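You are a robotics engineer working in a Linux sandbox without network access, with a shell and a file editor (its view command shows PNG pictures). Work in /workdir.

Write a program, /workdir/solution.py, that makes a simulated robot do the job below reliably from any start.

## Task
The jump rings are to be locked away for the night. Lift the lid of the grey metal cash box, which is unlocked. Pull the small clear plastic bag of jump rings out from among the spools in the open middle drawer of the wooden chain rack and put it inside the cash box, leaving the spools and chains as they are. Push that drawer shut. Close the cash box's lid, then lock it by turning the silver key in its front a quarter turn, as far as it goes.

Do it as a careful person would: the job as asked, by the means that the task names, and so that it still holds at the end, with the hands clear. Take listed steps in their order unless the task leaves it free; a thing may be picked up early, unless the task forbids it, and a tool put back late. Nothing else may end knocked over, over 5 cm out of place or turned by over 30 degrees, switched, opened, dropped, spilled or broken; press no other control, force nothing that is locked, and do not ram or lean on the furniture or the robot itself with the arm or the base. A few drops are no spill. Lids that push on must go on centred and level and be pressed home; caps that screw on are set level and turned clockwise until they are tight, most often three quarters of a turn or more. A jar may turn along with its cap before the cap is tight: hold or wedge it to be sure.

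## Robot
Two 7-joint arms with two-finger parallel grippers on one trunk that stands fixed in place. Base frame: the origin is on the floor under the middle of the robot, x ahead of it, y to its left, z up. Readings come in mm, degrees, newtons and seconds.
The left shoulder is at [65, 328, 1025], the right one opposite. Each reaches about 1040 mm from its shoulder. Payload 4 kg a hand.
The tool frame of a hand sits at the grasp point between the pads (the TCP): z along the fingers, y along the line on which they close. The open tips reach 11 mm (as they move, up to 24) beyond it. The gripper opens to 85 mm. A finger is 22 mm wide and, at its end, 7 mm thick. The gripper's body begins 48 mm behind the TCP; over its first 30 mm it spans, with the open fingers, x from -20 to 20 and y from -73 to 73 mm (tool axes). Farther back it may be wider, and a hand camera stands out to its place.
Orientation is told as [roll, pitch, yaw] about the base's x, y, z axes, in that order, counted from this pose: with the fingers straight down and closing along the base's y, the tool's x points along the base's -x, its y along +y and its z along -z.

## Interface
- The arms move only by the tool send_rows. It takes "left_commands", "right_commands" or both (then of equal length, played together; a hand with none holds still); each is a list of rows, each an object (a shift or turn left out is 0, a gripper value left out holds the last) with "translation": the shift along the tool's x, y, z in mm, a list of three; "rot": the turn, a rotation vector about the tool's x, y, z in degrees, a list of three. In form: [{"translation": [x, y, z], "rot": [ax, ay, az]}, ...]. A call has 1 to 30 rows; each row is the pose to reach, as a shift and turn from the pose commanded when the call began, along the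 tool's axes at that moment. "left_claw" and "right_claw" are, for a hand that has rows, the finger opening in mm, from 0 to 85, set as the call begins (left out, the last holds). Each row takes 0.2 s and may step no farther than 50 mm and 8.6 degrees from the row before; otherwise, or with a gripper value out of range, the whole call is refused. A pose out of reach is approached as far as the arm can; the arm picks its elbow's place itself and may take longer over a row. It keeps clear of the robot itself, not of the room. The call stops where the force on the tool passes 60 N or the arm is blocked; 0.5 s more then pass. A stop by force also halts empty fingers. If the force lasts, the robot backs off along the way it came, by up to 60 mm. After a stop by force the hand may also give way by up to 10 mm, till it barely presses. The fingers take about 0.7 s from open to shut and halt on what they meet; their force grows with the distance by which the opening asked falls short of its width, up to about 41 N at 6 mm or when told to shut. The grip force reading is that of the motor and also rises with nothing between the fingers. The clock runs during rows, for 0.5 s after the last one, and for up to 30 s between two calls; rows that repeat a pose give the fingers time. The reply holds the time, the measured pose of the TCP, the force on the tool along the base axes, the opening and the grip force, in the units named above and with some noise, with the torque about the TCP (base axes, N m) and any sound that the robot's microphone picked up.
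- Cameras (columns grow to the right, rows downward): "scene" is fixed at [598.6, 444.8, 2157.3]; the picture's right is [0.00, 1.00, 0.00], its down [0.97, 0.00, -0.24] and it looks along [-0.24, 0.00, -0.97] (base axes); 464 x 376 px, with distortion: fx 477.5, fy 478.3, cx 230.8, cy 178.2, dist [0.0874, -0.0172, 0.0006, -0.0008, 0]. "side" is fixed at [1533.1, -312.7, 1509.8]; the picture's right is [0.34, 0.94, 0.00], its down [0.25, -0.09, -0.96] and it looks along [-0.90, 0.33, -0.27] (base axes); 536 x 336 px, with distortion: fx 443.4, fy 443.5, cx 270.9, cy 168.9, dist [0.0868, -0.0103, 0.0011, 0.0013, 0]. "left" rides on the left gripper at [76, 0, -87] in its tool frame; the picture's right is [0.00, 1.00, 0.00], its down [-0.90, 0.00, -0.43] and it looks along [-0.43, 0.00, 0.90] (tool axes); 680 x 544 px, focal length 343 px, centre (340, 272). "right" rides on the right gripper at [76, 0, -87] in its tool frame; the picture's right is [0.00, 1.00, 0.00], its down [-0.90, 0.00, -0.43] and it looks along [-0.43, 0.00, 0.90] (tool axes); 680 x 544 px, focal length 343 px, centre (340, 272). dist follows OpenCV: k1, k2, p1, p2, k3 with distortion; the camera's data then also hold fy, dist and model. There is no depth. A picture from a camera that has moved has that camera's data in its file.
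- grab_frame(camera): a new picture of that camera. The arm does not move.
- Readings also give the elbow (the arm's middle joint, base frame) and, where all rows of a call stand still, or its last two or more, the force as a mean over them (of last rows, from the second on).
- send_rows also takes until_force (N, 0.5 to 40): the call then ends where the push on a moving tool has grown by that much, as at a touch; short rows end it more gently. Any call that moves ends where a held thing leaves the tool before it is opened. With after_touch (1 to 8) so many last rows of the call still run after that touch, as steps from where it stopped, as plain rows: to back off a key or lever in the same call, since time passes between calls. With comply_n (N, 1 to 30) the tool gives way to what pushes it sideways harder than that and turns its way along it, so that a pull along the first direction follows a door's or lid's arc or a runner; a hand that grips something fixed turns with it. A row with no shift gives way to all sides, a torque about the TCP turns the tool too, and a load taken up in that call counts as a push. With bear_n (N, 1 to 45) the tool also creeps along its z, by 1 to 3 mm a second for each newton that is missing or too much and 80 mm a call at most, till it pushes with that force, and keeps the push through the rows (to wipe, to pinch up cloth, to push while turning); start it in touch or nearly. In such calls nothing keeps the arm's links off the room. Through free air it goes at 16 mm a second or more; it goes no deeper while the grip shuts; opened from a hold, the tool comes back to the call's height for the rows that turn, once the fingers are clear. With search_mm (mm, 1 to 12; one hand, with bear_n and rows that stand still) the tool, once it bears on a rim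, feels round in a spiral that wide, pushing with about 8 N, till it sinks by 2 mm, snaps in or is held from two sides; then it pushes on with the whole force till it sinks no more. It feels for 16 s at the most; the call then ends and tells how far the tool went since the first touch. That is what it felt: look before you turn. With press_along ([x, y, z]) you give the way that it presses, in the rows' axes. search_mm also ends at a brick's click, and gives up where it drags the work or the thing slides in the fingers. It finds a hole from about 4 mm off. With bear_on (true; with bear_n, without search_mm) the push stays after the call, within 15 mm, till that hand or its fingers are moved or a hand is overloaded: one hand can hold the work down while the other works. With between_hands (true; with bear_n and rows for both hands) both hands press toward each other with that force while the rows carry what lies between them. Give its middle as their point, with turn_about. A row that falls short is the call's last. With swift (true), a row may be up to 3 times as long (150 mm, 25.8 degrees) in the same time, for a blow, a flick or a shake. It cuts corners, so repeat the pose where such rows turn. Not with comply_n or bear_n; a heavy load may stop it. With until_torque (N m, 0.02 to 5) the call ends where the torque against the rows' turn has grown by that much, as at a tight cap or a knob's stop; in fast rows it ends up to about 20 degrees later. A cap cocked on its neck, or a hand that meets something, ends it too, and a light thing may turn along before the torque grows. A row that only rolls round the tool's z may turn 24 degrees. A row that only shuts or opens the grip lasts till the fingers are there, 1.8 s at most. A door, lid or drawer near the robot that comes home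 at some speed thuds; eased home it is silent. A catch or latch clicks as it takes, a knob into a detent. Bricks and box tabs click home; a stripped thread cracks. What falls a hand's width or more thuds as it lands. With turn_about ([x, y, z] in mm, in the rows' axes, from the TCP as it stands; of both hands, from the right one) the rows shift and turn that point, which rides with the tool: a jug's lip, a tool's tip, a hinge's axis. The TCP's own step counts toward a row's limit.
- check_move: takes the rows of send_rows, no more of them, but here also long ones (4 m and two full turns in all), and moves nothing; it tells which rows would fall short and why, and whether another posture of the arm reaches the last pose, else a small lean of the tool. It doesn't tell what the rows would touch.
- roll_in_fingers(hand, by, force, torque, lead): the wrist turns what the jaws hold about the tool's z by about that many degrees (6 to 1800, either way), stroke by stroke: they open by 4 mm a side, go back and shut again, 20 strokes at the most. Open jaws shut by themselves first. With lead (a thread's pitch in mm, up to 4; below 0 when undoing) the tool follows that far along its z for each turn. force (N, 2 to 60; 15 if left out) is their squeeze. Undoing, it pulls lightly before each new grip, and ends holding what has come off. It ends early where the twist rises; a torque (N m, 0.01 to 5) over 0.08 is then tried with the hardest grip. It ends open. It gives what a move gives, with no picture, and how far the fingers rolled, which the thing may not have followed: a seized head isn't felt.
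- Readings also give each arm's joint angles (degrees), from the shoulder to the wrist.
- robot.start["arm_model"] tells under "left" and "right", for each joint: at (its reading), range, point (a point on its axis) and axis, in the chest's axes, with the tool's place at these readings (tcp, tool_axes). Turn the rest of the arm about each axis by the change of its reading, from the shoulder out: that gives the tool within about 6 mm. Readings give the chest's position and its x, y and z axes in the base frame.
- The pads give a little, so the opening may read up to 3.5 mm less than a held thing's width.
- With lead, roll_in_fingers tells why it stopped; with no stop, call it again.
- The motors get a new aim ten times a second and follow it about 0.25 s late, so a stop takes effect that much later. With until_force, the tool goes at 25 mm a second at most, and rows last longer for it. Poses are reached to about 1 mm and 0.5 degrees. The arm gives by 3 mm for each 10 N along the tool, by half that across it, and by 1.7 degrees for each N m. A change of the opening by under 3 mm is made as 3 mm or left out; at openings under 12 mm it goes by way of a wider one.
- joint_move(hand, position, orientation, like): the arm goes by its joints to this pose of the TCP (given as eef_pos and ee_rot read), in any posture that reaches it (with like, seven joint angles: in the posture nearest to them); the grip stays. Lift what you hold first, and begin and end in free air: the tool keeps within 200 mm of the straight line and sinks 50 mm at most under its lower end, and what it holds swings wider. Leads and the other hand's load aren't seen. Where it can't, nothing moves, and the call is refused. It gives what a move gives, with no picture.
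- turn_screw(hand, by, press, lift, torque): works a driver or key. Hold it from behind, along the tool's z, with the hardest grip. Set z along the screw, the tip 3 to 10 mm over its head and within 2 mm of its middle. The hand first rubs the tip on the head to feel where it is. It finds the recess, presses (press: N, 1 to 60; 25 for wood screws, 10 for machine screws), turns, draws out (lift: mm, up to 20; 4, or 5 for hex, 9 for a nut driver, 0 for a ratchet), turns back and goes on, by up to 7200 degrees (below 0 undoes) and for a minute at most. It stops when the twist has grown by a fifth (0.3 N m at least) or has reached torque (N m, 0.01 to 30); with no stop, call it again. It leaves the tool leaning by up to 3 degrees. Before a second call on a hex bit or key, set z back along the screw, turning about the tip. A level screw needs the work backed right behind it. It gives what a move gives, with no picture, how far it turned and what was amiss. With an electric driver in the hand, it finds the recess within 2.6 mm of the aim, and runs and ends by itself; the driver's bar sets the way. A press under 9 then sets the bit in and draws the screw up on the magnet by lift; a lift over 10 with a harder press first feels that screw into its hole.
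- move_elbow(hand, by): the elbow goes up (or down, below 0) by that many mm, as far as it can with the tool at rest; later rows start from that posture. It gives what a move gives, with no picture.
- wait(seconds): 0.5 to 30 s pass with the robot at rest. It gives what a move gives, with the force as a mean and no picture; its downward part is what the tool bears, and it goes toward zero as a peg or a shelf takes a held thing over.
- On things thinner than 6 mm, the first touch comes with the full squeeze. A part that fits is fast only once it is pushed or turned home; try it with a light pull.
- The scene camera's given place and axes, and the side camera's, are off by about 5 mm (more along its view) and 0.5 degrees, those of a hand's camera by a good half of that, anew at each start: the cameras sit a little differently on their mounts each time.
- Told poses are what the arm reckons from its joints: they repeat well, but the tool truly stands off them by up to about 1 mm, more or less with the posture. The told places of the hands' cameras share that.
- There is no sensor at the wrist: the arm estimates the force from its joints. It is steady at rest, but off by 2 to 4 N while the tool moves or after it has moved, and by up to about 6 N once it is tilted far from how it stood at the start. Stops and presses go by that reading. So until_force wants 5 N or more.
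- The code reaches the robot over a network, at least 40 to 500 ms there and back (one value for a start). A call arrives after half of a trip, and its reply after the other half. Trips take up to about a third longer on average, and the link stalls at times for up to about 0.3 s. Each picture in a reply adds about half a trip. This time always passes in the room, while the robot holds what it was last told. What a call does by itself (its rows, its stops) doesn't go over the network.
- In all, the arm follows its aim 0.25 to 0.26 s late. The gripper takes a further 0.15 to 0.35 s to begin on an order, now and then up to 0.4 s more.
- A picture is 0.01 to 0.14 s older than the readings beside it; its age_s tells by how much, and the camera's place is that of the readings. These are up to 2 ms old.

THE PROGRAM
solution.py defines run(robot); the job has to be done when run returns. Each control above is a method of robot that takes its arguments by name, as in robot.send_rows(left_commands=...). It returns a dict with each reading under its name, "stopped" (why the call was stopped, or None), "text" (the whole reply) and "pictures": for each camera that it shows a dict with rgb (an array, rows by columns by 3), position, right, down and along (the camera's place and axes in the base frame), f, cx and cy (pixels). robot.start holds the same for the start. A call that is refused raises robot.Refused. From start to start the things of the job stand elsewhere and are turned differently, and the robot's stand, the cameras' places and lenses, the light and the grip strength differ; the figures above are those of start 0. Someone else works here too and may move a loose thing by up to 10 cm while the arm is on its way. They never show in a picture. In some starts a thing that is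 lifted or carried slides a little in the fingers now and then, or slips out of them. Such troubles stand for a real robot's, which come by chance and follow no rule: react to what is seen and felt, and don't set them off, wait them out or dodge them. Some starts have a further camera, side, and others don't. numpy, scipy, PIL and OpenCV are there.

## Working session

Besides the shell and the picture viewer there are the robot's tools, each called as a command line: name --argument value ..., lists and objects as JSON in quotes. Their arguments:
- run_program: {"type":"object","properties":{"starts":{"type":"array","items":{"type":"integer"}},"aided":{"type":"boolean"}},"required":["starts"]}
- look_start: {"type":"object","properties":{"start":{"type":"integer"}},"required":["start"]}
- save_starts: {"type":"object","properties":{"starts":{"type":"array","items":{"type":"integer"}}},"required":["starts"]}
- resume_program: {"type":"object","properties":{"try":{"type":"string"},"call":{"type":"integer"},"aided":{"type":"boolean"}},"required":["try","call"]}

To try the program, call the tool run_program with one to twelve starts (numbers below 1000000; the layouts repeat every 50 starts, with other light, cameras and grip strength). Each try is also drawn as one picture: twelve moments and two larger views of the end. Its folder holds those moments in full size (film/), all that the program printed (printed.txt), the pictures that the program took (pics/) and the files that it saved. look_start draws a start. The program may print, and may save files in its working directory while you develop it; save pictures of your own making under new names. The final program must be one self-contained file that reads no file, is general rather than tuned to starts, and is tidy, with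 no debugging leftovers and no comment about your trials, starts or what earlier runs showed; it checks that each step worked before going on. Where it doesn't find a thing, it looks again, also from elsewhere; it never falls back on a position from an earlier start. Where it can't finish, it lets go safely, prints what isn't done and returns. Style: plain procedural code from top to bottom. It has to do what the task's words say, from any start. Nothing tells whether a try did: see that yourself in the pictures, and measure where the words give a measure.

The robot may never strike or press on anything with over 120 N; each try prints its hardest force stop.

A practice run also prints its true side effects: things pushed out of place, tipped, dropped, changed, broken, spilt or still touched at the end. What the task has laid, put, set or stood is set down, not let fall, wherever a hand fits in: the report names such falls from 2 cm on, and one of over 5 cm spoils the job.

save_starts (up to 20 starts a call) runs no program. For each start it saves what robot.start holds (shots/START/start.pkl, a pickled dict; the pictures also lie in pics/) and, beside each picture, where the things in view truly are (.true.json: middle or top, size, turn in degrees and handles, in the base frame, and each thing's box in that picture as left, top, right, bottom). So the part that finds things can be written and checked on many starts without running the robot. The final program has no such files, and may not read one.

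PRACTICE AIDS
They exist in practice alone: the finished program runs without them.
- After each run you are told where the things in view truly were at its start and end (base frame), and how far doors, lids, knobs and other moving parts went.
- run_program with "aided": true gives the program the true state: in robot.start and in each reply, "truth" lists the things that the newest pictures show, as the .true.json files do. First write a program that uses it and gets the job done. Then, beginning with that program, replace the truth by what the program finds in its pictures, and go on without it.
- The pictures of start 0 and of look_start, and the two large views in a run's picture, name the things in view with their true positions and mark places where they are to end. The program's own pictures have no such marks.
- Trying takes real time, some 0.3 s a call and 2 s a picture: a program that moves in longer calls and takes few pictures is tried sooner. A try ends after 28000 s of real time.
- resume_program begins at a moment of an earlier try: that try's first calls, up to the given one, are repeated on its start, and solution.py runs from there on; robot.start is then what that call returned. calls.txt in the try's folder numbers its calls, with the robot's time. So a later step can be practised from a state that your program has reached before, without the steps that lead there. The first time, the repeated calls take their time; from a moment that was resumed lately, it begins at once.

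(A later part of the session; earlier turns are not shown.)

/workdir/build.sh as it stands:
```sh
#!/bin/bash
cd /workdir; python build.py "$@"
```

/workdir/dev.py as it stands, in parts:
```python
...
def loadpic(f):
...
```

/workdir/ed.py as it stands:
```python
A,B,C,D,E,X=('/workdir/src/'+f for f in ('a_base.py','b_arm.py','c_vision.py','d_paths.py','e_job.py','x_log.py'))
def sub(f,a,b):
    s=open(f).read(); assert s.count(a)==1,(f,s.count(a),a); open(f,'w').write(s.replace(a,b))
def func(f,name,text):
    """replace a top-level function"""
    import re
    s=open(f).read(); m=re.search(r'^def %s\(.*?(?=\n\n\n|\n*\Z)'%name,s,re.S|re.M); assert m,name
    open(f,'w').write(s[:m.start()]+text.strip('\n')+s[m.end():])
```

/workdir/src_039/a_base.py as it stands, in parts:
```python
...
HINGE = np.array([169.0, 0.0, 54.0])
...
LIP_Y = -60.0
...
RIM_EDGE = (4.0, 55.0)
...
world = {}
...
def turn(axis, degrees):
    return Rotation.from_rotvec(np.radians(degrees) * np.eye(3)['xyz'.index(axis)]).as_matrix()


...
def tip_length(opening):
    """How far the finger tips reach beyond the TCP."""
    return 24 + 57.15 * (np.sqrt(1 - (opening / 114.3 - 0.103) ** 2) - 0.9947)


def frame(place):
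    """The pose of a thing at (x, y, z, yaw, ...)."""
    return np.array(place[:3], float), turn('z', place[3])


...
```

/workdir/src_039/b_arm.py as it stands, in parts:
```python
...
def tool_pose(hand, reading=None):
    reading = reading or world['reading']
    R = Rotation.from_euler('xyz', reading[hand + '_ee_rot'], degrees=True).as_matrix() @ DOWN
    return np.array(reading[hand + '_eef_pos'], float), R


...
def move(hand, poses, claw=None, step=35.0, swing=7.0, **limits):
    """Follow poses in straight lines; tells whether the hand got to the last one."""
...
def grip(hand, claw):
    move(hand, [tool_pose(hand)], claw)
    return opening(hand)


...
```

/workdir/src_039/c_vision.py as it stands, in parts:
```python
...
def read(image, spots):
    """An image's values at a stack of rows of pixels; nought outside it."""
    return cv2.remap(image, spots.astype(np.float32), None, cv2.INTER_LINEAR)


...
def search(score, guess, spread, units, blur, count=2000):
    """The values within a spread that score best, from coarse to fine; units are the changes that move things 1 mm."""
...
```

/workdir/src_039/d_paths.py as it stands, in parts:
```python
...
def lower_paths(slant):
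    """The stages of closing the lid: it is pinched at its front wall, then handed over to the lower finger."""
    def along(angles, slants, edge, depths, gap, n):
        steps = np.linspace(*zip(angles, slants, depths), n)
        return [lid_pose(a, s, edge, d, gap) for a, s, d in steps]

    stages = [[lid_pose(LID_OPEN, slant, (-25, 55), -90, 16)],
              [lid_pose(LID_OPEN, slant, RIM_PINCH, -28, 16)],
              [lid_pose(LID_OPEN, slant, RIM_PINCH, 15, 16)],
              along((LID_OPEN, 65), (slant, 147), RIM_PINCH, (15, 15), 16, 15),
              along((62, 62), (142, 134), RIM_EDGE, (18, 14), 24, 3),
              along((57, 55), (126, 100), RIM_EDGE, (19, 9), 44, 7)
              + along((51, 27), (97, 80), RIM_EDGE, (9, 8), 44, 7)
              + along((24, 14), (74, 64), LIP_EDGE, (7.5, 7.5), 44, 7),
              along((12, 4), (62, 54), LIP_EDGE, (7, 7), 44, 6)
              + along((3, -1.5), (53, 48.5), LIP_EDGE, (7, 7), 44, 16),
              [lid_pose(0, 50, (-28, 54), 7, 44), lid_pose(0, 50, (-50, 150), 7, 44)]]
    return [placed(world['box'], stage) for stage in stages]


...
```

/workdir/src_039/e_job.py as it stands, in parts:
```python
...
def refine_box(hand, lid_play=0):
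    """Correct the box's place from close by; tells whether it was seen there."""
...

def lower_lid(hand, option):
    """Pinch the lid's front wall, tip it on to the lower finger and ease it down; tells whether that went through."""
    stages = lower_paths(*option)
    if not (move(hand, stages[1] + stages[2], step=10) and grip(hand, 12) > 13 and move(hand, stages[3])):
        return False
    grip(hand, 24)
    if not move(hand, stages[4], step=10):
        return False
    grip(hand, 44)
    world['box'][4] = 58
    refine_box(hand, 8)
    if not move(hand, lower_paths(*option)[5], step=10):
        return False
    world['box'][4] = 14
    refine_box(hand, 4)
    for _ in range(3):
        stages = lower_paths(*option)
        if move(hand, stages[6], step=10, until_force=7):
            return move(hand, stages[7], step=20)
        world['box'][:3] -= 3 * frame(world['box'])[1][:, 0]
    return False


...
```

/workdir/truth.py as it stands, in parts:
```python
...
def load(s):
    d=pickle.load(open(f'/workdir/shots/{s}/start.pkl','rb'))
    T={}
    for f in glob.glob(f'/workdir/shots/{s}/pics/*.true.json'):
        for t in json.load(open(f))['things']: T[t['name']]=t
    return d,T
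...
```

resume_program --try "043_start710" --call 71 --aided true

```text
start 710: the program ran to its end; ended at 222 s after 24 calls; force stops 0; side effects: cash box lid is still touched; picture: runs/045_start710/film.png
truly, at the start (base frame, mm): cash box lid middle [661.0, 105.0, 1016.0], turned to -0.0 degrees (shut 0.0, open 105.0); small bag of jump rings middle [610.0, 650.0, 1111.0], turned 31.0 degrees; middle chain drawer middle [571.0, 609.0, 1106.0], slid to 125.0 (shut 0.0, open 125.0); cash box key middle [572.0, 91.0, 969.0], turned to 90.0 degrees (shut 0.0, open 90.0); garnet bead chain spool middle [595.0, 479.0, 1102.0], turned -90.0 degrees; pink bead chain spool middle [630.0, 497.0, 1102.0], turned -90.0 degrees; antique gold rope chain middle [633.0, 446.0, 997.0]; red enamel chain spool middle [596.0, 552.0, 1109.0], turned -90.0 degrees; tagged empty spool middle [628.0, 532.0, 1102.0], turned -90.0 degrees; rose gold cable chain middle [634.0, 491.0, 999.0]; empty spool middle [628.0, 566.0, 1102.0], turned -90.0 degrees; green enamel chain spool middle [596.0, 621.0, 1102.0], turned -90.0 degrees; gold paperclip chain spool middle [629.0, 604.0, 1102.0], turned -90.0 degrees; gold rolo chain spool middle [595.0, 657.0, 1102.0], turned -90.0 degrees; gold bangle middle [710.0, -420.0, 943.0], turned -90.0 degrees; gold figaro chain spool middle [626.0, 640.0, 1102.0], turned -90.0 degrees
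truly, at the end (base frame, mm): cash box lid middle [642.0, 95.0, 1053.0], turned to 26.8 degrees (shut 0.0, open 105.0); small bag of jump rings middle [646.0, 57.0, 943.0], turned -13.0 degrees; middle chain drawer middle [696.0, 609.0, 1106.0], slid to 0.0 (shut 0.0, open 125.0); cash box key middle [533.0, 97.0, 969.0], turned to 90.0 degrees (shut 0.0, open 90.0); cash box middle [624.0, 96.0, 966.0], turned -88.0 degrees; spare gold rope chain spool middle [800.0, -80.0, 962.0], turned -90.0 degrees; welding stylus middle [738.0, -145.0, 948.0], turned -90.0 degrees; copper earth plate middle [739.0, -290.0, 946.0], turned -90.0 degrees; stylus lead middle [936.0, -143.0, 943.0]; gift box lid middle [1000.0, 0.0, 968.0], turned -90.0 degrees; gift box middle [1000.0, 0.0, 957.0], turned -90.0 degrees; earth lead middle [852.0, -293.0, 946.0]; welder power key middle [919.0, -257.0, 994.0], slid to -0.0 (shut 0.0, open 2.0)
truly, parts that move: cash box lid turns from 0 (shut) to 105 (open) degrees: -0 at the start, -0 to 105 on the way, 26.8 at the end; middle chain drawer slides from 0 (shut) to 125 (open) mm: 125 at the start, -0 to 125 on the way, 0 at the end; cash box key turns from 0 (shut) to 90 (open) degrees: 90 at the start, 90 to 90 on the way, 90 at the end; top chain drawer slides from 0 (shut) to 125 (open) mm: 0 at the start, 0 to 0 on the way, 0 at the end; welder power key slides from 0 (shut) to 2 (open) mm: -0 at the start, -0 to -0 on the way, -0 at the end
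[579.5  87.6 941.3  12.6  52.2  86.9] [581.   89.  940.   12.2  52.3  90. ]
a [581.   89.  940.   12.2  52.4] w 44.5 F [-2.8 -1.3 -1.7] [ 24.3 -37.8] [ 15.4 -47.5] [  0.2 -25.3]
0 [556.   88.  940.    6.4  61.4] w 44.8 F [-1.   0.2 -4.8] [ 24.8 -38.1] [ 15.4 -47.3] [  1.4 -24.5]
2 [546.   92.  940.    3.   64.6] w 44.5 F [-1.2  1.1 -5.1] [ 24.3 -37.1] [ 15.7 -47. ] [ -0.1 -25.7]
4 [541.   95.  940.    1.5  67.2] w 44.5 F [-1.8  0.  -5.4] [ 23.6 -36.1] [ 16.1 -46.9] [ -1.6 -27.3]
6 [538.   96.  940.    0.5  64.2] w 44.5 F [-1.9  1.2 -2.9] [ 23.8 -36.7] [ 17.4 -48.2] [ -2.3 -30.6]
8 [538.   96.  940.    0.5  55.6] w 44.5 F [-2.5  0.2 -0.3] [ 22.4 -40.5] [ 17.3 -52.5] [ -4.3 -37.4]
10 [538.   96.  940.    0.5  48. ] w 44.5 F [-3.  -0.2 -1.5] [ 18.8 -47.1] [ 14.7 -59.6] [ -8.1 -46.3]
12 [538.   96.  940.    0.5  40.5] w 44.5 F [-2.3 -0.4 -0.6] [ 15.7 -50.9] [ 12.8 -63.6] [-11.2 -52.4]
14 [539.   96.  940.    0.5  35.6] w 44.5 F [-2.8  0.3 -0.8] [ 16.2 -39.7] [ 15.  -52.6] [-10.3 -44.9]
16 [539.   95.  940.    0.6  32.6] w 44.5 F [-4.9 -0.4 -0.7] [ 15.5 -41.5] [ 15.1 -54.4] [-10.7 -48.2]
18 [542.   93.  940.    1.9  28.2] w 44.5 F [-5.4 -0.8 -0.5] [ 14.7 -41.5] [ 15.4 -54.5] [-10.9 -50.2]
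20 [542.   93.  940.    1.9  26.8] w 44.8 F [-4.4 -1.   0.4] [ 14.8 -42. ] [ 15.6 -55. ] [-10.7 -51.1]
```

```bash
cd /workdir && cat > _t.py <<'EOF'
from dev import *
rows=[]
for d in sorted(sum([glob.glob('runs/%s_*'%r) for r in sys.argv[1:]],[])):
    fs=sorted(glob.glob(d+'/*lowerlid*.pkl'))
    if len(fs)<2: continue
    out=[]
    for f in fs[:2]:
        r,cam,w=loadpic(f); b=w['true']['box']; p,R=tool_pose(cam,r); o,A=frame(b)
        rim=((o + A @ (HINGE + turn('y', b[4]) @ (np.array([4, LIP_Y, 55]) - HINGE))) - p) @ R - (0, 0, tip_length(44))
        out+=[b[4],rim[1],rim[2],((w['box']-b)[:3]@A)[0]]
    rows.append((out[2],d[5:],out))
for r in sorted(rows): print(r[1],np.array(r[2]))
EOF
python _t.py 023 024 025 026 027 028 029 030 031 041 044 | head -50; sed -n '/^def lid_pose/,/^$/p' src/d_paths.py | head -3
```

```text
024_start237 [ 53.7  24.8 -35.1   4.4  16.7  19.3  -4.8   7.9]
041_start709 [ 54.   24.  -34.9   5.4  16.4  18.6  -4.    7.4]
024_start235 [ 52.7  23.7 -34.4   1.5  16.4  17.7  -3.    5.4]
044_start710 [ 54.5  23.5 -32.7   3.7  15.7  17.4  -1.9   4.8]
030_start207 [ 54.6  24.7 -30.1   1.   15.8  18.6  -2.3   6.3]
024_start232 [ 55.5  24.4 -29.2   3.2  15.3  18.7  -0.8   5.2]
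024_start242 [ 56.7  24.3 -28.    4.1  15.   18.3  -1.3   6. ]
024_start238 [ 56.9  24.2 -27.8   4.   16.   18.5  -0.3   4.9]
024_start208 [ 57.2  24.1 -24.7   4.4  15.1  17.9  -1.3   5. ]
024_start228 [ 57.7  23.9 -23.2   2.3  14.7  17.9   3.6   0.7]
def lid_pose(angle, slant, edge, depth, gap):
    """The lower pad against an edge of the lid, its tip a depth beyond; slant is the tool's tilt to the lid."""
    R = aim(0, slant - angle, 90)
```

```bash
cd /workdir && cat > _e.py <<'EOF'
from ed import *
sub(D,"""              along((62, 62), (142, 134), RIM_EDGE, (18, 14), 24, 3),
              along((57, 55), (126, 100), RIM_EDGE, (19, 9), 44, 7)
              + along((51, 27), (97, 80), RIM_EDGE, (9, 8), 44, 7)
""","""              along((62, 62), (142, 134), RIM_EDGE, (16, 9), 24, 4),
              along((60, 55), (128, 100), RIM_EDGE, (11, 9), 32, 7),
              along((51, 27), (97, 80), RIM_EDGE, (9, 8), 44, 7)
""")
func(E,'lower_lid','''
def lower_lid(hand, option):
    """Pinch the lid's front wall, tip it on to the lower finger and ease it down; tells whether that went through."""
    stages = lower_paths(*option)
    if not (move(hand, stages[1] + stages[2], step=10) and grip(hand, 12) > 13 and move(hand, stages[3])):
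        return False
    for stage, claw, angle in ((4, 24, 60), (5, 32, 59), (6, 44, 52)):
        grip(hand, claw)
        world['box'][4] = angle
        refine_box(hand, 8)
        if not move(hand, lower_paths(*option)[stage], step=10):
            return False
    world['box'][4] = 14
    refine_box(hand, 4)
    for _ in range(3):
        stages = lower_paths(*option)
        if move(hand, stages[7], step=10, until_force=7):
            return move(hand, stages[8], step=20)
        world['box'][:3] -= 3 * frame(world['box'])[1][:, 0]
    return False
''')
EOF
python _e.py; ./build.sh src/x_log.py
cat > depth.py <<'EOF'
from dev import *
for d in sorted(sum([glob.glob('runs/%s_*'%r) for r in sys.argv[1:]],[])):
    fs=sorted(glob.glob(d+'/*lowerlid*.pkl')); L=open(d+'/log.txt').read()
    fits=re.findall(r'lower_lid/refine_box .*? q (\S+) err \[(.*?)\]',L); out=''
    b0=pickle.load(open(sorted(glob.glob(d+'/*survey-inspectbox.pkl'))[0],'rb'))[2]['true']['box']; A0=frame(b0)[1]
    for k,(f,(q,e)) in enumerate(zip(fs,fits)):
        r,cam,w=loadpic(f); b=w['true']['box']; p,R=tool_pose(cam,r); o,A=frame(b); e=np.array(e.split(),float)
        E=(4,55) if k%4<3 else (-9,57)
        rim=((o + A @ (HINGE + turn('y', b[4]) @ (np.array([E[0], LIP_Y, E[1]]) - HINGE))) - p) @ R - (0, 0, tip_length(r[cam+'_width']))
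        out+='| %2.0f d%3.0f x%3.0f q%s e%2.0f %2.0f '%(b[4],-rim[2],((b-b0)[:3]@A0)[0],q[1:],e[0],e[2])
    b=pickle.load(open(sorted(glob.glob(d+'/*.pkl'))[-1 if 'mount' not in sorted(glob.glob(d+'/*.pkl'))[-1] else -2],'rb'))[2]['true']['box']
    print(d[14:],re.search(r'PLAN close_lid/approach_box/stand_by (\w+) \((\d+)',L).groups(),out,'| end',((b-b0)[:3]@A0)[:2],'%.0f'%(b[3]-b0[3]),'thud'*('thud' in L))
EOF
```

```text
(no output)
```

run_program --starts '[710,237,700,712,228,708]' --aided true

```text
start 710: the program ran to its end; ended at 274 s after 104 calls; force stops 0; side effects: none; picture: runs/046_start710/film.png
truly, at the start (base frame, mm): cash box lid middle [661.0, 105.0, 1016.0], turned to -0.0 degrees (shut 0.0, open 105.0); small bag of jump rings middle [610.0, 650.0, 1111.0], turned 31.0 degrees; middle chain drawer middle [571.0, 609.0, 1106.0], slid to 125.0 (shut 0.0, open 125.0); cash box key middle [572.0, 91.0, 969.0], turned to 90.0 degrees (shut 0.0, open 90.0); garnet bead chain spool middle [595.0, 479.0, 1102.0], turned -90.0 degrees; pink bead chain spool middle [630.0, 497.0, 1102.0], turned -90.0 degrees; antique gold rope chain middle [633.0, 446.0, 997.0]; red enamel chain spool middle [596.0, 552.0, 1109.0], turned -90.0 degrees; tagged empty spool middle [628.0, 532.0, 1102.0], turned -90.0 degrees; rose gold cable chain middle [634.0, 491.0, 999.0]; empty spool middle [628.0, 566.0, 1102.0], turned -90.0 degrees; green enamel chain spool middle [596.0, 621.0, 1102.0], turned -90.0 degrees; gold paperclip chain spool middle [629.0, 604.0, 1102.0], turned -90.0 degrees; gold rolo chain spool middle [595.0, 657.0, 1102.0], turned -90.0 degrees; gold bangle middle [710.0, -420.0, 943.0], turned -90.0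 degrees; gold figaro chain spool middle [626.0, 640.0, 1102.0], turned -90.0 degrees
truly, at the end (base frame, mm): cash box lid middle [657.0, 108.0, 1016.0], turned to -0.0 degrees (shut 0.0, open 105.0); small bag of jump rings middle [683.0, 74.0, 943.0], turned -7.0 degrees; middle chain drawer middle [696.0, 609.0, 1106.0], slid to 0.0 (shut 0.0, open 125.0); cash box key middle [568.0, 95.0, 974.0], turned to -0.0 degrees (shut 0.0, open 90.0)
truly, parts that move: cash box lid turns from 0 (shut) to 105 (open) degrees: -0 at the start, -0 to 105 on the way, -0 at the end; middle chain drawer slides from 0 (shut) to 125 (open) mm: 125 at the start, -0 to 125 on the way, 0 at the end; cash box key turns from 0 (shut) to 90 (open) degrees: 90 at the start, -0 to 90 on the way, -0 at the end; welder power key slides from 0 (shut) to 2 (open) mm: -0 at the start, -0 to -0 on the way, -0 at the end; top chain drawer slides from 0 (shut) to 125 (open) mm: 0 at the start, 0 to 0 on the way, 0 at the end

start 237: the program ran to its end; ended at 289 s after 104 calls; force stops 0; side effects: none; picture: runs/046_start237/film.png
truly, at the start (base frame, mm): cash box lid middle [658.0, -146.0, 1016.0], turned to -0.0 degrees (shut 0.0, open 105.0); small bag of jump rings middle [610.0, 400.0, 1111.0], turned 31.0 degrees; middle chain drawer middle [571.0, 359.0, 1106.0], slid to 125.0 (shut 0.0, open 125.0); cash box key middle [570.0, -165.0, 969.0], turned to 90.0 degrees (shut 0.0, open 90.0); gold rolo chain middle [529.0, 393.0, 1124.0]; blue enamel chain middle [529.0, 275.0, 1124.0]; green bead chain middle [529.0, 255.0, 1123.0]; gold wheat chain middle [530.0, 415.0, 1127.0]; right looped gold chain middle [532.0, 294.0, 1064.0];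 left looped gold chain middle [532.0, 418.0, 1062.0]; fine gold chain middle [529.0, 494.0, 1124.0]; green enamel chain spool middle [596.0, 371.0, 1102.0], turned -90.0 degrees; red enamel chain spool middle [596.0, 302.0, 1109.0], turned -90.0 degrees; gold rolo chain spool middle [595.0, 407.0, 1102.0], turned -90.0 degrees; garnet bead chain spool middle [595.0, 229.0, 1102.0], turned -90.0 degrees; gold cable chain spool middle [596.0, 441.0, 1102.0], turned -90.0 degrees
truly, at the end (base frame, mm): cash box lid middle [652.0, -142.0, 1016.0], turned to -0.0 degrees (shut 0.0, open 105.0); small bag of jump rings middle [691.0, -200.0, 943.0], turned 18.0 degrees; cash box top [660.0, -139.0, 943.0], turned -76.0 degrees; middle chain drawer middle [696.0, 359.0, 1106.0], slid to 0.0 (shut 0.0, open 125.0); cash box key middle [565.0, -162.0, 974.0], turned to -0.0 degrees (shut 0.0, open 90.0)
truly, parts that move: cash box lid turns from 0 (shut) to 105 (open) degrees: -0 at the start, -0 to 105 on the way, -0 at the end; middle chain drawer slides from 0 (shut) to 125 (open) mm: 125 at the start, -0 to 125 on the way, 0 at the end; cash box key turns from 0 (shut) to 90 (open) degrees: 90 at the start, -0 to 90 on the way, -0 at the end; welder power key slides from 0 (shut) to 2 (open) mm: -0 at the start, -0 to -0 on the way, -0 at the end; top chain drawer slides from 0 (shut) to 125 (open) mm: 0 at the start, 0 to 0 on the way, 0 at the end

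start 700: the program ran to its end; ended at 333 s after 105 calls; force stops 0; side effects: none; picture: runs/046_start700/film.png
truly, at the start (base frame, mm): cash box lid middle [494.0, 413.0, 1016.0], turned to -0.0 degrees (shut 0.0, open 105.0); small bag of jump rings middle [149.0, 714.0, 1111.0], turned 76.0 degrees; middle chain drawer middle [150.0, 658.0, 1106.0], slid to 125.0 (shut 0.0, open 125.0); cash box key middle [438.0, 342.0, 969.0], turned to 90.0 degrees (shut 0.0, open 90.0); cash box middle [494.0, 414.0, 966.0], turned -35.0 degrees; garnet bead chain spool middle [259.0, 583.0, 1102.0], turned -45.0 degrees; pink bead chain spool middle [271.0, 620.0, 1102.0], turned -45.0 degrees; tagged empty spool middle [245.0, 643.0, 1102.0], turned -45.0 degrees; red enamel chain spool middle [208.0, 635.0, 1109.0], turned -45.0 degrees; empty spool middle [220.0, 668.0, 1102.0], turned -45.0 degrees; rose gold heart chain spool middle [371.0, 695.0, 1226.0], turned -45.0 degrees; rose gold cable chain spool middle [308.0, 680.0, 976.0], turned -45.0 degrees; chunky paperclip chain middle [278.0, 698.0, 1248.0]; silver disc chain spool middle [256.0, 687.0, 976.0], turned -45.0 degrees; gold paperclip chain spool middle [194.0, 695.0, 1102.0], turned -45.0 degrees; green enamel chain spool middle [159.0, 683.0, 1102.0], turned -45.0 degrees
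truly, at the end (base frame, mm): cash box lid middle [493.0, 408.0, 1016.0], turned to -0.0 degrees (shut 0.0, open 105.0); small bag of jump rings middle [536.0, 408.0, 943.0], turned 54.0 degrees; middle chain drawer middle [238.0, 746.0, 1106.0], slid to 0.0 (shut 0.0, open 125.0); cash box key middle [437.0, 338.0, 974.0], turned to -0.0 degrees (shut 0.0, open 90.0); chunky paperclip chain middle [278.0, 698.0, 1248.0]
truly, parts that move: cash box lid turns from 0 (shut) to 105 (open) degrees: -0 at the start, -0 to 105 on the way, -0 at the end; middle chain drawer slides from 0 (shut) to 125 (open) mm: 125 at the start, -0 to 125 on the way, 0 at the end; cash box key turns from 0 (shut) to 90 (open) degrees: 90 at the start, -0 to 90 on the way, -0 at the end; top chain drawer slides from 0 (shut) to 125 (open) mm: 0 at the start, 0 to 0 on the way, 0 at the end

start 712: the program ran to its end; ended at 296 s after 104 calls; force stops 0; side effects: none; picture: runs/046_start712/film.png
truly, at the start (base frame, mm): cash box lid middle [664.0, -269.0, 1016.0], turned to -0.0 degrees (shut 0.0, open 105.0); small bag of jump rings middle [962.0, 98.0, 1111.0], turned -14.0 degrees; middle chain drawer middle [905.0, 98.0, 1106.0], slid to 125.0 (shut 0.0, open 125.0); cash box key middle [597.0, -209.0, 969.0], turned to 90.0 degrees (shut 0.0, open 90.0); welding stylus middle [490.0, -554.0, 948.0], turned -135.0 degrees; spare gold rope chain spool middle [580.0, -552.0, 962.0], turned -135.0 degrees; cash box middle [665.0, -268.0, 966.0], turned -128.0 degrees; copper earth plate middle [388.0, -657.0, 946.0], turned -135.0 degrees; gold bangle middle [276.0, -728.0, 943.0], turned -135.0 degrees
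truly, at the end (base frame, mm): cash box lid middle [666.0, -260.0, 1016.0], turned to -0.0 degrees (shut 0.0, open 105.0); small bag of jump rings middle [645.0, -297.0, 943.0], turned -63.0 degrees; middle chain drawer middle [993.0, 9.0, 1106.0], slid to 0.0 (shut 0.0, open 125.0); cash box key middle [600.0, -199.0, 974.0], turned to -0.0 degrees (shut 0.0, open 90.0)
truly, parts that move: cash box lid turns from 0 (shut) to 105 (open) degrees: -0 at the start, -0 to 105 on the way, -0 at the end; middle chain drawer slides from 0 (shut) to 125 (open) mm: 125 at the start, -0 to 125 on the way, 0 at the end; cash box key turns from 0 (shut) to 90 (open) degrees: 90 at the start, -0 to 90 on the way, -0 at the end; top chain drawer slides from 0 (shut) to 125 (open) mm: 0 at the start, 0 to 0 on the way, 0 at the end

start 228: the program ran to its end; ended at 242 s after 102 calls; force stops 0; side effects: none; picture: runs/046_start228/film.png
truly, at the start (base frame, mm): cash box lid middle [570.0, -56.0, 1016.0], turned to -0.0 degrees (shut 0.0, open 105.0); small bag of jump rings middle [510.0, 450.0, 1111.0], turned 31.0 degrees; middle chain drawer middle [471.0, 409.0, 1106.0], slid to 125.0 (shut 0.0, open 125.0); cash box key middle [481.0, -44.0, 969.0], turned to 90.0 degrees (shut 0.0, open 90.0); blue enamel chain middle [429.0, 325.0, 1124.0]; red enamel chain middle [430.0, 345.0, 1125.0]; green bead chain middle [429.0, 305.0, 1123.0]; rainbow enamel chain middle [430.0, 365.0, 1127.0]; pink bead chain middle [429.0, 286.0, 1124.0]; gold paperclip chain middle [430.0, 385.0, 1127.0]; turquoise bead chain middle [430.0, 267.0, 1125.0]; green enamel chain middle [430.0, 404.0, 1126.0]; right looped gold chain middle [432.0,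 344.0, 1064.0]; gold rolo chain middle [429.0, 443.0, 1124.0]; red enamel chain spool middle [496.0, 352.0, 1109.0], turned -90.0 degrees; garnet bead chain spool middle [495.0, 279.0, 1102.0], turned -90.0 degrees
truly, at the end (base frame, mm): cash box lid middle [567.0, -55.0, 1016.0], turned to -0.0 degrees (shut 0.0, open 105.0); small bag of jump rings middle [590.0, -88.0, 943.0], turned -4.0 degrees; middle chain drawer middle [596.0, 409.0, 1106.0], slid to 0.0 (shut 0.0, open 125.0); cash box key middle [477.0, -43.0, 974.0], turned to -0.0 degrees (shut 0.0, open 90.0); chunky paperclip chain middle [590.0, 347.0, 1248.0]; long oval chain middle [589.0, 369.0, 1245.0]; gold twist chain middle [589.0, 427.0, 1246.0]; double paperclip chain middle [589.0, 447.0, 1246.0]; double gold cable chain middle [587.0, 466.0, 1232.0]
truly, parts that move: cash box lid turns from 0 (shut) to 105 (open) degrees: -0 at the start, -0 to 105 on the way, -0 at the end; middle chain drawer slides from 0 (shut) to 125 (open) mm: 125 at the start, -0 to 125 on the way, 0 at the end; cash box key turns from 0 (shut) to 90 (open) degrees: 90 at the start, -0 to 90 on the way, -0 at the end; welder power key slides from 0 (shut) to 2 (open) mm: -0 at the start, -0 to -0 on the way, -0 at the end; top chain drawer slides from 0 (shut) to 125 (open) mm: 0 at the start, 0 to 0 on the way, 0 at the end

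start 708: the program ran to its end; ended at 279 s after 105 calls; force stops 0; side effects: none; picture: runs/046_start708/film.png
truly, at the start (base frame, mm): cash box lid middle [823.0, -163.0, 1016.0], turned to -0.0 degrees (shut 0.0, open 105.0); small bag of jump rings middle [760.0, 300.0, 1111.0], turned 31.0 degrees; middle chain drawer middle [721.0, 259.0, 1106.0], slid to 125.0 (shut 0.0, open 125.0); cash box key middle [733.0, -160.0, 969.0], turned to 90.0 degrees (shut 0.0, open 90.0); gold rolo chain spool middle [745.0, 307.0, 1102.0], turned -90.0 degrees; gold cable chain spool middle [746.0, 341.0, 1102.0], turned -90.0 degrees; green enamel chain spool middle [746.0, 271.0, 1102.0], turned -90.0 degrees; gold bar chain spool middle [744.0, 410.0, 1102.0], turned -90.0 degrees; gold ring chain spool middle [750.0, 373.0, 1102.0], turned -90.0 degrees; red enamel chain spool middle [746.0, 202.0, 1109.0], turned -90.0 degrees; gold wheat chain spool middle [778.0, 325.0, 1102.0], turned -90.0 degrees; short empty spool middle [777.0, 357.0, 1093.0], turned -90.0 degrees; fine gold chain spool middle [775.0, 391.0, 1104.0], turned -90.0 degrees; gold figaro chain spool middle [776.0, 290.0, 1102.0], turned -90.0 degrees; gold curb chain spool middle [774.0, 421.0, 1104.0], turned -90.0 degrees; gold paperclip chain spool middle [779.0, 254.0, 1102.0], turned -90.0 degrees
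truly, at the end (base frame, mm): cash box lid middle [819.0, -164.0, 1016.0], turned to -0.0 degrees (shut 0.0, open 105.0); small bag of jump rings middle [843.0, -207.0, 943.0], turned 0.0 degrees; cash box top [827.0, -163.0, 943.0], turned -91.0 degrees; middle chain drawer middle [846.0, 259.0, 1106.0], slid to 0.0 (shut 0.0, open 125.0); cash box key middle [729.0, -161.0, 974.0], turned to -0.0 degrees (shut 0.0, open 90.0)
truly, parts that move: cash box lid turns from 0 (shut) to 105 (open) degrees: -0 at the start, -0 to 105 on the way, -0 at the end; middle chain drawer slides from 0 (shut) to 125 (open) mm: 125 at the start, -0 to 125 on the way, 0 at the end; cash box key turns from 0 (shut) to 90 (open) degrees: 90 at the start, -0 to 90 on the way, -0 at the end; top chain drawer slides from 0 (shut) to 125 (open) mm: 0 at the start, 0 to 0 on the way, 0 at the end
```

```bash
cd /workdir && python depth.py 046
```

```text
228 ('left', '155') | 62 d 24 x  1 q.60 e 0  1 | 59 d 18 x -1 q.55 e 0  1 | 53 d  9 x -3 q.25 e13  1 | 15 d 10 x -3 q.38 e-1  0  | end [-3.2  2.7] -1 
237 ('right', '155') | 62 d 24 x  1 q.58 e 1  1 | 57 d 22 x -1 q.61 e 0  1 | 54 d 11 x -5 q.44 e-1  3 | 14 d  6 x -5 q.50 e-2  3  | end [-3.8  8.4] -2 
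700 ('left', '155') | 60 d 29 x  0 q.57 e 3 -0 | 56 d 24 x  0 q.61 e 1  0 | 54 d 12 x -5 q.40 e-2 -3 | 13 d  6 x -5 q.46 e-0  1  | end [-4.2  0.7] -2 
708 ('right', '163') | 63 d 19 x  1 q.56 e-1  1 | 57 d 21 x -1 q.58 e-1  0 | 53 d 10 x -4 q.27 e13  3 | 15 d 10 x -4 q.47 e-2  1  | end [-4.  1.] -1 
710 ('left', '155') | 62 d 22 x -0 q.59 e 2 -2 | 57 d 26 x -2 q.59 e 1 -1 | 54 d 13 x -6 q.16 e 6  1 | 16 d 15 x -7 q.39 e-0 -3  | end [-2.6  6.7] -2 
712 ('right', '170') | 63 d 18 x  2 q.56 e 6 -3 | 57 d 26 x -0 q.57 e 4 -2 | 53 d 15 x -2 q.24 e19 -0 | 15 d 15 x -2 q.47 e 2  0  | end [-2.9 11.7] -3 
```

```bash
cd /workdir && cat > _e.py <<'EOF'
from ed import *
sub(D,"RIM_PINCH, 15, 16)]","RIM_PINCH, 12, 16)]")
sub(D,"RIM_PINCH, (15, 15), 16, 15)","RIM_PINCH, (12, 12), 16, 15)")
sub(D,"RIM_EDGE, (16, 9), 24, 4)","RIM_EDGE, (14, 7), 24, 4)")
sub(D,"RIM_EDGE, (11, 9), 32, 7)","RIM_EDGE, (10, 9), 32, 7)")
sub(E,"((4, 24, 60), (5, 32, 59), (6, 44, 52))","((4, 24, 62), (5, 32, 58))")
sub(E,"""            return False
    world['box'][4] = 14
""","""            return False
    if not move(hand, lower_paths(*option)[6], claw=44, step=10):
        return False
    world['box'][4] = 14
""")
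sub('/workdir/depth.py',"k%4<3","k%3<2")
EOF
python _e.py; ./build.sh src/x_log.py
```

```text
(no output)
```

run_program --starts '[720,721,722,723,724,725,726,750]' --aided true

```text
start 720: the program ran to its end; ended at 305 s after 100 calls; force stops 0; side effects: none; picture: runs/047_start720/film.png
truly, at the start (base frame, mm): cash box lid middle [610.0, -124.0, 1016.0], turned to -0.0 degrees (shut 0.0, open 105.0); small bag of jump rings middle [560.0, 400.0, 1111.0], turned 31.0 degrees; middle chain drawer middle [521.0, 359.0, 1106.0], slid to 125.0 (shut 0.0, open 125.0); cash box key middle [520.0, -125.0, 969.0], turned to 90.0 degrees (shut 0.0, open 90.0); gold paperclip chain middle [480.0, 335.0, 1127.0]; green enamel chain middle [480.0, 354.0, 1126.0]; rainbow enamel chain middle [480.0, 315.0, 1127.0]; gold figaro chain middle [480.0, 373.0, 1125.0]; red enamel chain middle [480.0, 295.0, 1125.0]; gold rolo chain middle [479.0, 393.0, 1124.0]; blue enamel chain middle [479.0, 275.0, 1124.0]; green bead chain middle [479.0, 255.0, 1123.0]; gold wheat chain middle [480.0, 415.0, 1127.0]; right looped gold chain middle [482.0, 294.0, 1064.0]; left looped gold chain middle [482.0, 418.0, 1062.0]; turquoise bead chain middle [480.0, 217.0, 1125.0]
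truly, at the end (base frame, mm): cash box lid middle [607.0, -129.0, 1016.0], turned to -0.0 degrees (shut 0.0, open 105.0); small bag of jump rings middle [641.0, -201.0, 943.0], turned 7.0 degrees; middle chain drawer middle [646.0, 359.0, 1106.0], slid to 0.0 (shut 0.0, open 125.0); cash box key middle [518.0, -132.0, 974.0], turned to -0.0 degrees (shut 0.0, open 90.0)
truly, parts that move: cash box lid turns from 0 (shut) to 105 (open) degrees: -0 at the start, -0 to 105 on the way, -0 at the end; middle chain drawer slides from 0 (shut) to 125 (open) mm: 125 at the start, -0 to 125 on the way, 0 at the end; cash box key turns from 0 (shut) to 90 (open) degrees: 90 at the start, -0 to 90 on the way, -0 at the end; welder power key slides from 0 (shut) to 2 (open) mm: -0 at the start, -0 to -0 on the way, -0 at the end; top chain drawer slides from 0 (shut) to 125 (open) mm: 0 at the start, 0 to 0 on the way, 0 at the end

start 721: the program ran to its end; ended at 297 s after 102 calls; force stops 0; side effects: none; picture: runs/047_start721/film.png
truly, at the start (base frame, mm): cash box lid middle [804.0, -269.0, 1016.0], turned to -0.0 degrees (shut 0.0, open 105.0); small bag of jump rings middle [760.0, 300.0, 1111.0], turned 31.0 degrees; middle chain drawer middle [721.0, 259.0, 1106.0], slid to 125.0 (shut 0.0, open 125.0); cash box key middle [714.0, -265.0, 969.0], turned to 90.0 degrees (shut 0.0, open 90.0); gold rolo chain spool middle [745.0, 307.0, 1102.0], turned -90.0 degrees; gold cable chain spool middle [746.0, 341.0, 1102.0], turned -90.0 degrees; green enamel chain spool middle [746.0, 271.0, 1102.0], turned -90.0 degrees; gold bar chain spool middle [744.0, 410.0, 1102.0], turned -90.0 degrees; gold ring chain spool middle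 [750.0, 373.0, 1102.0], turned -90.0 degrees; red enamel chain spool middle [746.0, 202.0, 1109.0], turned -90.0 degrees; gold wheat chain spool middle [778.0, 325.0, 1102.0], turned -90.0 degrees; short empty spool middle [777.0, 357.0, 1093.0], turned -90.0 degrees; fine gold chain spool middle [775.0, 391.0, 1104.0], turned -90.0 degrees; gold figaro chain spool middle [776.0, 290.0, 1102.0], turned -90.0 degrees; gold curb chain spool middle [774.0, 421.0, 1104.0], turned -90.0 degrees; gold paperclip chain spool middle [779.0, 254.0, 1102.0], turned -90.0 degrees
truly, at the end (base frame, mm): cash box lid middle [802.0, -269.0, 1016.0], turned to -0.0 degrees (shut 0.0, open 105.0); small bag of jump rings middle [831.0, -273.0, 943.0], turned 2.0 degrees; cash box top [810.0, -268.0, 943.0], turned -90.0 degrees; middle chain drawer middle [846.0, 259.0, 1106.0], slid to 0.0 (shut 0.0, open 125.0); cash box key middle [712.0, -267.0, 974.0], turned to -0.0 degrees (shut 0.0, open 90.0)
truly, parts that move: cash box lid turns from 0 (shut) to 105 (open) degrees: -0 at the start, -0 to 105 on the way, -0 at the end; middle chain drawer slides from 0 (shut) to 125 (open) mm: 125 at the start, -0 to 125 on the way, 0 at the end; cash box key turns from 0 (shut) to 90 (open) degrees: 90 at the start, -0 to 90 on the way, -0 at the end; top chain drawer slides from 0 (shut) to 125 (open) mm: 0 at the start, 0 to 0 on the way, 0 at the end; welder power key slides from 0 (shut) to 2 (open) mm: -0 at the start, -0 to -0 on the way, -0 at the end

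start 722: the program ran to its end; ended at 287 s after 100 calls; force stops 0; side effects: none; picture: runs/047_start722/film.png
truly, at the start (base frame, mm): cash box lid middle [602.0, -209.0, 1016.0], turned to -0.0 degrees (shut 0.0, open 105.0); small bag of jump rings middle [560.0, 300.0, 1111.0], turned 31.0 degrees; middle chain drawer middle [521.0, 259.0, 1106.0], slid to 125.0 (shut 0.0, open 125.0); cash box key middle [513.0, -201.0, 969.0], turned to 90.0 degrees (shut 0.0, open 90.0); gold cable chain middle [480.0, 333.0, 1126.0]; gold ring chain middle [480.0, 354.0, 1125.0]; gold wheat chain middle [480.0, 315.0, 1127.0]; gold bar chain middle [479.0, 373.0, 1124.0]; gold rolo chain middle [479.0, 293.0, 1124.0]; fine gold chain middle [479.0, 394.0, 1124.0]; gold figaro chain middle [480.0, 273.0, 1125.0]; left looped gold chain middle [482.0, 318.0, 1062.0]; double gold curb chain middle [480.0, 414.0, 1128.0]; green enamel chain middle [480.0, 254.0, 1126.0]; rainbow enamel chain middle [480.0, 215.0, 1127.0]; gold cable chain spool middle [546.0, 341.0, 1102.0], turned -90.0 degrees
truly, at the end (base frame, mm): cash box lid middle [601.0, -210.0, 1016.0], turned to -0.0 degrees (shut 0.0, open 105.0); small bag of jump rings middle [621.0, -253.0, 943.0], turned -3.0 degrees; cash box top [609.0, -208.0, 943.0], turned -92.0 degrees; middle chain drawer middle [646.0, 259.0, 1106.0], slid to 0.0 (shut 0.0, open 125.0); cash box key middle [512.0, -204.0, 974.0], turned to 0.0 degrees (shut 0.0, open 90.0)
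truly, parts that move: cash box lid turns from 0 (shut) to 105 (open) degrees: -0 at the start, -0 to 105 on the way, -0 at the end; middle chain drawer slides from 0 (shut) to 125 (open) mm: 125 at the start, -0 to 125 on the way, 0 at the end; cash box key turns from 0 (shut) to 90 (open) degrees: 90 at the start, -0 to 90 on the way, 0 at the end; top chain drawer slides from 0 (shut) to 125 (open) mm: 0 at the start, 0 to 0 on the way, 0 at the end

start 723: the program ran to its end; ended at 286 s after 102 calls; force stops 0; side effects: none; picture: runs/047_start723/film.png
truly, at the start (base frame, mm): cash box lid middle [774.0, -189.0, 1016.0], turned to -0.0 degrees (shut 0.0, open 105.0); small bag of jump rings middle [710.0, 350.0, 1111.0], turned 31.0 degrees; middle chain drawer middle [671.0, 309.0, 1106.0], slid to 125.0 (shut 0.0, open 125.0); cash box key middle [684.0, -194.0, 969.0], turned to 90.0 degrees (shut 0.0, open 90.0); gold rolo chain spool middle [695.0, 357.0, 1102.0], turned -90.0 degrees; green enamel chain spool middle [696.0, 321.0, 1102.0], turned -90.0 degrees; gold cable chain spool middle [696.0, 391.0, 1102.0], turned -90.0 degrees; red enamel chain spool middle [696.0, 252.0, 1109.0], turned -90.0 degrees; gold ring chain spool middle [700.0, 423.0, 1102.0], turned -90.0 degrees; gold bar chain spool middle [694.0, 460.0, 1102.0], turned -90.0 degrees; gold figaro chain spool middle [726.0, 340.0, 1102.0], turned -90.0 degrees; gold wheat chain spool middle [728.0, 375.0, 1102.0], turned -90.0 degrees; gold paperclip chain spool middle [729.0, 304.0, 1102.0], turned -90.0 degrees; garnet bead chain spool middle [695.0, 179.0, 1102.0], turned -90.0 degrees; empty spool middle [728.0, 266.0, 1102.0], turned -90.0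 degrees; short empty spool middle [727.0, 407.0, 1093.0], turned -90.0 degrees
truly, at the end (base frame, mm): cash box lid middle [771.0, -190.0, 1016.0], turned to -0.0 degrees (shut 0.0, open 105.0); small bag of jump rings middle [800.0, -255.0, 943.0], turned -2.0 degrees; cash box top [779.0, -187.0, 943.0], turned -84.0 degrees; middle chain drawer middle [796.0, 309.0, 1106.0], slid to 0.0 (shut 0.0, open 125.0); cash box key middle [682.0, -197.0, 974.0], turned to -0.0 degrees (shut 0.0, open 90.0)
truly, parts that move: cash box lid turns from 0 (shut) to 105 (open) degrees: -0 at the start, -0 to 105 on the way, -0 at the end; middle chain drawer slides from 0 (shut) to 125 (open) mm: 125 at the start, -0 to 125 on the way, 0 at the end; cash box key turns from 0 (shut) to 90 (open) degrees: 90 at the start, -0 to 90 on the way, -0 at the end; top chain drawer slides from 0 (shut) to 125 (open) mm: 0 at the start, 0 to 0 on the way, 0 at the end; welder power key slides from 0 (shut) to 2 (open) mm: -0 at the start, -0 to -0 on the way, -0 at the end

start 724: the program ran to its end; ended at 296 s after 105 calls; force stops 0; side effects: none; picture: runs/047_start724/film.png
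truly, at the start (base frame, mm): cash box lid middle [618.0, -82.0, 1016.0], turned to -0.0 degrees (shut 0.0, open 105.0); small bag of jump rings middle [560.0, 400.0, 1111.0], turned 31.0 degrees; middle chain drawer middle [521.0, 359.0, 1106.0], slid to 125.0 (shut 0.0, open 125.0); cash box key middle [529.0, -97.0, 969.0], turned to 90.0 degrees (shut 0.0, open 90.0); gold paperclip chain middle [480.0, 335.0, 1127.0]; green enamel chain middle [480.0, 354.0, 1126.0]; rainbow enamel chain middle [480.0, 315.0, 1127.0]; gold figaro chain middle [480.0, 373.0, 1125.0]; red enamel chain middle [480.0, 295.0, 1125.0]; gold rolo chain middle [479.0, 393.0, 1124.0]; blue enamel chain middle [479.0, 275.0, 1124.0]; green bead chain middle [479.0, 255.0, 1123.0]; gold wheat chain middle [480.0, 415.0, 1127.0]; right looped gold chain middle [482.0, 294.0, 1064.0]; left looped gold chain middle [482.0, 418.0, 1062.0]; red enamel chain spool middle [546.0, 302.0, 1109.0], turned -90.0 degrees
truly, at the end (base frame, mm): cash box lid middle [615.0, -79.0, 1016.0], turned to -0.0 degrees (shut 0.0, open 105.0); small bag of jump rings middle [658.0, -142.0, 943.0], turned 16.0 degrees; middle chain drawer middle [646.0, 359.0, 1106.0], slid to 0.0 (shut 0.0, open 125.0); cash box key middle [527.0, -97.0, 974.0], turned to -0.0 degrees (shut 0.0, open 90.0)
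truly, parts that move: cash box lid turns from 0 (shut) to 105 (open) degrees: -0 at the start, -0 to 105 on the way, -0 at the end; middle chain drawer slides from 0 (shut) to 125 (open) mm: 125 at the start, -0 to 125 on the way, 0 at the end; cash box key turns from 0 (shut) to 90 (open) degrees: 90 at the start, -0 to 90 on the way, -0 at the end; top chain drawer slides from 0 (shut) to 125 (open) mm: 0 at the start, 0 to 0 on the way, 0 at the end

start 725: the program ran to its end; ended at 275 s after 102 calls; force stops 0; side effects: none; picture: runs/047_start725/film.png
truly, at the start (base frame, mm): cash box lid middle [646.0, -215.0, 1016.0], turned to -0.0 degrees (shut 0.0, open 105.0); small bag of jump rings middle [610.0, 250.0, 1111.0], turned 31.0 degrees; middle chain drawer middle [571.0, 209.0, 1106.0], slid to 125.0 (shut 0.0, open 125.0); cash box key middle [557.0, -229.0, 969.0], turned to 90.0 degrees (shut 0.0, open 90.0); fine gold chain middle [529.0, 344.0, 1124.0]; gold cable chain middle [530.0, 283.0, 1126.0]; gold wheat chain middle [530.0, 265.0, 1127.0]; gold rolo chain middle [529.0, 243.0, 1124.0]; left looped gold chain middle [532.0, 268.0, 1062.0]; gold paperclip chain middle [530.0, 185.0, 1127.0]; gold bar chain spool middle [594.0, 360.0, 1102.0], turned -90.0 degrees; gold cable chain spool middle [596.0, 291.0, 1102.0], turned -90.0 degrees; gold ring chain spool middle [600.0, 323.0, 1102.0], turned -90.0 degrees; gold rolo chain spool middle [595.0, 257.0, 1102.0], turned -90.0 degrees; green enamel chain spool middle [596.0, 221.0, 1102.0], turned -90.0 degrees; fine gold chain spool middle [625.0, 341.0, 1104.0], turned -90.0 degrees
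truly, at the end (base frame, mm): cash box lid middle [643.0, -214.0, 1016.0], turned to -0.0 degrees (shut 0.0, open 105.0); small bag of jump rings middle [681.0, -274.0, 943.0], turned 16.0 degrees; cash box top [650.0, -211.0, 943.0], turned -79.0 degrees; middle chain drawer middle [696.0, 209.0, 1106.0], slid to 0.0 (shut 0.0, open 125.0); cash box key middle [554.0, -228.0, 974.0], turned to -0.0 degrees (shut 0.0, open 90.0)
truly, parts that move: cash box lid turns from 0 (shut) to 105 (open) degrees: -0 at the start, -0 to 105 on the way, -0 at the end; middle chain drawer slides from 0 (shut) to 125 (open) mm: 125 at the start, -0 to 125 on the way, 0 at the end; cash box key turns from 0 (shut) to 90 (open) degrees: 90 at the start, -0 to 90 on the way, -0 at the end; top chain drawer slides from 0 (shut) to 125 (open) mm: 0 at the start, 0 to 0 on the way, 0 at the end

start 726: the program ran to its end; ended at 270 s after 101 calls; force stops 0; side effects: none; picture: runs/047_start726/film.png
truly, at the start (base frame, mm): cash box lid middle [634.0, -93.0, 1016.0], turned to -0.0 degrees (shut 0.0, open 105.0); small bag of jump rings middle [560.0, 450.0, 1111.0], turned 31.0 degrees; middle chain drawer middle [521.0, 409.0, 1106.0], slid to 125.0 (shut 0.0, open 125.0); cash box key middle [546.0, -111.0, 969.0], turned to 90.0 degrees (shut 0.0, open 90.0); blue enamel chain middle [479.0, 325.0, 1124.0]; red enamel chain middle [480.0, 345.0, 1125.0]; green bead chain middle [479.0, 305.0, 1123.0]; rainbow enamel chain middle [480.0, 365.0, 1127.0]; pink bead chain middle [479.0, 286.0, 1124.0]; gold paperclip chain middle [480.0, 385.0, 1127.0]; turquoise bead chain middle [480.0, 267.0, 1125.0]; green enamel chain middle [480.0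, 404.0, 1126.0]; right looped gold chain middle [482.0, 344.0, 1064.0]; gold figaro chain middle [480.0, 423.0, 1125.0]; red enamel chain spool middle [546.0, 352.0, 1109.0], turned -90.0 degrees; garnet bead chain spool middle [545.0, 279.0, 1102.0], turned -90.0 degrees
truly, at the end (base frame, mm): cash box lid middle [628.0, -89.0, 1016.0], turned to -0.0 degrees (shut 0.0, open 105.0); small bag of jump rings middle [664.0, -117.0, 943.0], turned 18.0 degrees; cash box top [635.0, -85.0, 943.0], turned -75.0 degrees; middle chain drawer middle [646.0, 409.0, 1106.0], slid to 0.0 (shut 0.0, open 125.0); cash box key middle [540.0, -109.0, 974.0], turned to -0.0 degrees (shut 0.0, open 90.0)
truly, parts that move: cash box lid turns from 0 (shut) to 105 (open) degrees: -0 at the start, -0 to 105 on the way, -0 at the end; middle chain drawer slides from 0 (shut) to 125 (open) mm: 125 at the start, -0 to 125 on the way, 0 at the end; cash box key turns from 0 (shut) to 90 (open) degrees: 90 at the start, -0 to 90 on the way, -0 at the end; welder power key slides from 0 (shut) to 2 (open) mm: -0 at the start, -0 to -0 on the way, -0 at the end; top chain drawer slides from 0 (shut) to 125 (open) mm: 0 at the start, 0 to 0 on the way, 0 at the end

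start 750: the program ran to its end; ended at 301 s after 103 calls; force stops 0; side effects: none; picture: runs/047_start750/film.png
truly, at the start (base frame, mm): cash box lid middle [494.0, 413.0, 1016.0], turned to -0.0 degrees (shut 0.0, open 105.0); small bag of jump rings middle [149.0, 714.0, 1111.0], turned 76.0 degrees; middle chain drawer middle [150.0, 658.0, 1106.0], slid to 125.0 (shut 0.0, open 125.0); cash box key middle [438.0, 342.0, 969.0], turned to 90.0 degrees (shut 0.0, open 90.0); cash box middle [494.0, 414.0, 966.0], turned -35.0 degrees; garnet bead chain spool middle [259.0, 583.0, 1102.0], turned -45.0 degrees; pink bead chain spool middle [271.0, 620.0, 1102.0], turned -45.0 degrees; rose gold heart chain middle [334.0, 643.0, 1251.0]; tagged empty spool middle [245.0, 643.0, 1102.0], turned -45.0 degrees; red enamel chain spool middle [208.0, 635.0, 1109.0], turned -45.0 degrees; empty spool middle [220.0, 668.0, 1102.0], turned -45.0 degrees; rose gold heart chain spool middle [371.0, 695.0, 1226.0], turned -45.0 degrees; chunky paperclip chain middle [278.0, 698.0, 1248.0]; silver disc chain spool middle [256.0, 687.0, 976.0], turned -45.0 degrees; gold paperclip chain spool middle [194.0, 695.0, 1102.0], turned -45.0 degrees; green enamel chain spool middle [159.0, 683.0, 1102.0], turned -45.0 degrees
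truly, at the end (base frame, mm): cash box lid middle [493.0, 409.0, 1016.0], turned to -0.0 degrees (shut 0.0, open 105.0); small bag of jump rings middle [531.0, 410.0, 943.0], turned 58.0 degrees; middle chain drawer middle [238.0, 746.0, 1106.0], slid to 0.0 (shut 0.0, open 125.0); cash box key middle [437.0, 338.0, 974.0], turned to -0.0 degrees (shut 0.0, open 90.0); rose gold heart chain middle [334.0, 643.0, 1251.0]; chunky paperclip chain middle [278.0, 698.0, 1248.0]; long oval chain middle [262.0, 713.0, 1245.0]
truly, parts that move: cash box lid turns from 0 (shut) to 105 (open) degrees: -0 at the start, -0 to 105 on the way, -0 at the end; middle chain drawer slides from 0 (shut) to 125 (open) mm: 125 at the start, -0 to 125 on the way, 0 at the end; cash box key turns from 0 (shut) to 90 (open) degrees: 90 at the start, -0 to 90 on the way, -0 at the end; top chain drawer slides from 0 (shut) to 125 (open) mm: 0 at the start, 0 to 0 on the way, 0 at the end
```

```bash
cd /workdir && python depth.py 047
```

```text
720 ('left', '170') | 63 d 15 x  1 q.57 e-2  1 | 57 d 17 x -1 q.58 e-2  1 | 14 d  9 x -3 q.48 e-2 -0  | end [-3.3 -4.8] 0 
721 ('right', '163') | 62 d 20 x  1 q.56 e 1  1 | 58 d 18 x -1 q.56 e 0  2 | 15 d 11 x -3 q.40 e-1  0  | end [-2.  1.] -0 
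722 ('right', '170') | 64 d 16 x  0 q.62 e-0  2 | 59 d 15 x -1 q.58 e 0  1 | 15 d  9 x -2 q.45 e-0  1  | end [-1. -0.] 0 
723 ('right', '155') | 62 d 19 x  1 q.57 e 0  1 | 59 d 15 x -1 q.58 e 0  2 | 15 d  9 x -2 q.48 e-1  0  | end [-3.   0.3] -0 
724 ('left', '170') | 64 d 14 x  0 q.57 e 1 -1 | 57 d 20 x -2 q.60 e 1 -0 | 14 d 11 x -4 q.42 e-2  1  | end [-2.2  3.6] -1 
725 ('right', '155') | 62 d 21 x  0 q.57 e 3 -1 | 58 d 22 x -2 q.60 e 2 -1 | 15 d 13 x -4 q.41 e-1  1  | end [-2.3  3.6] -1 
726 ('right', '155') | 62 d 22 x  0 q.59 e 1  0 | 57 d 20 x -2 q.57 e 1  0 | 15 d 12 x -4 q.40 e-2  2  | end [-4.4  6.4] -1 
750 ('left', '155') | 60 d 22 x  1 q.57 e 1 -1 | 56 d 25 x -1 q.58 e 1 -1 | 15 d 14 x -5 q.37 e-2  1  | end [-4.2  0.7] -2 
```

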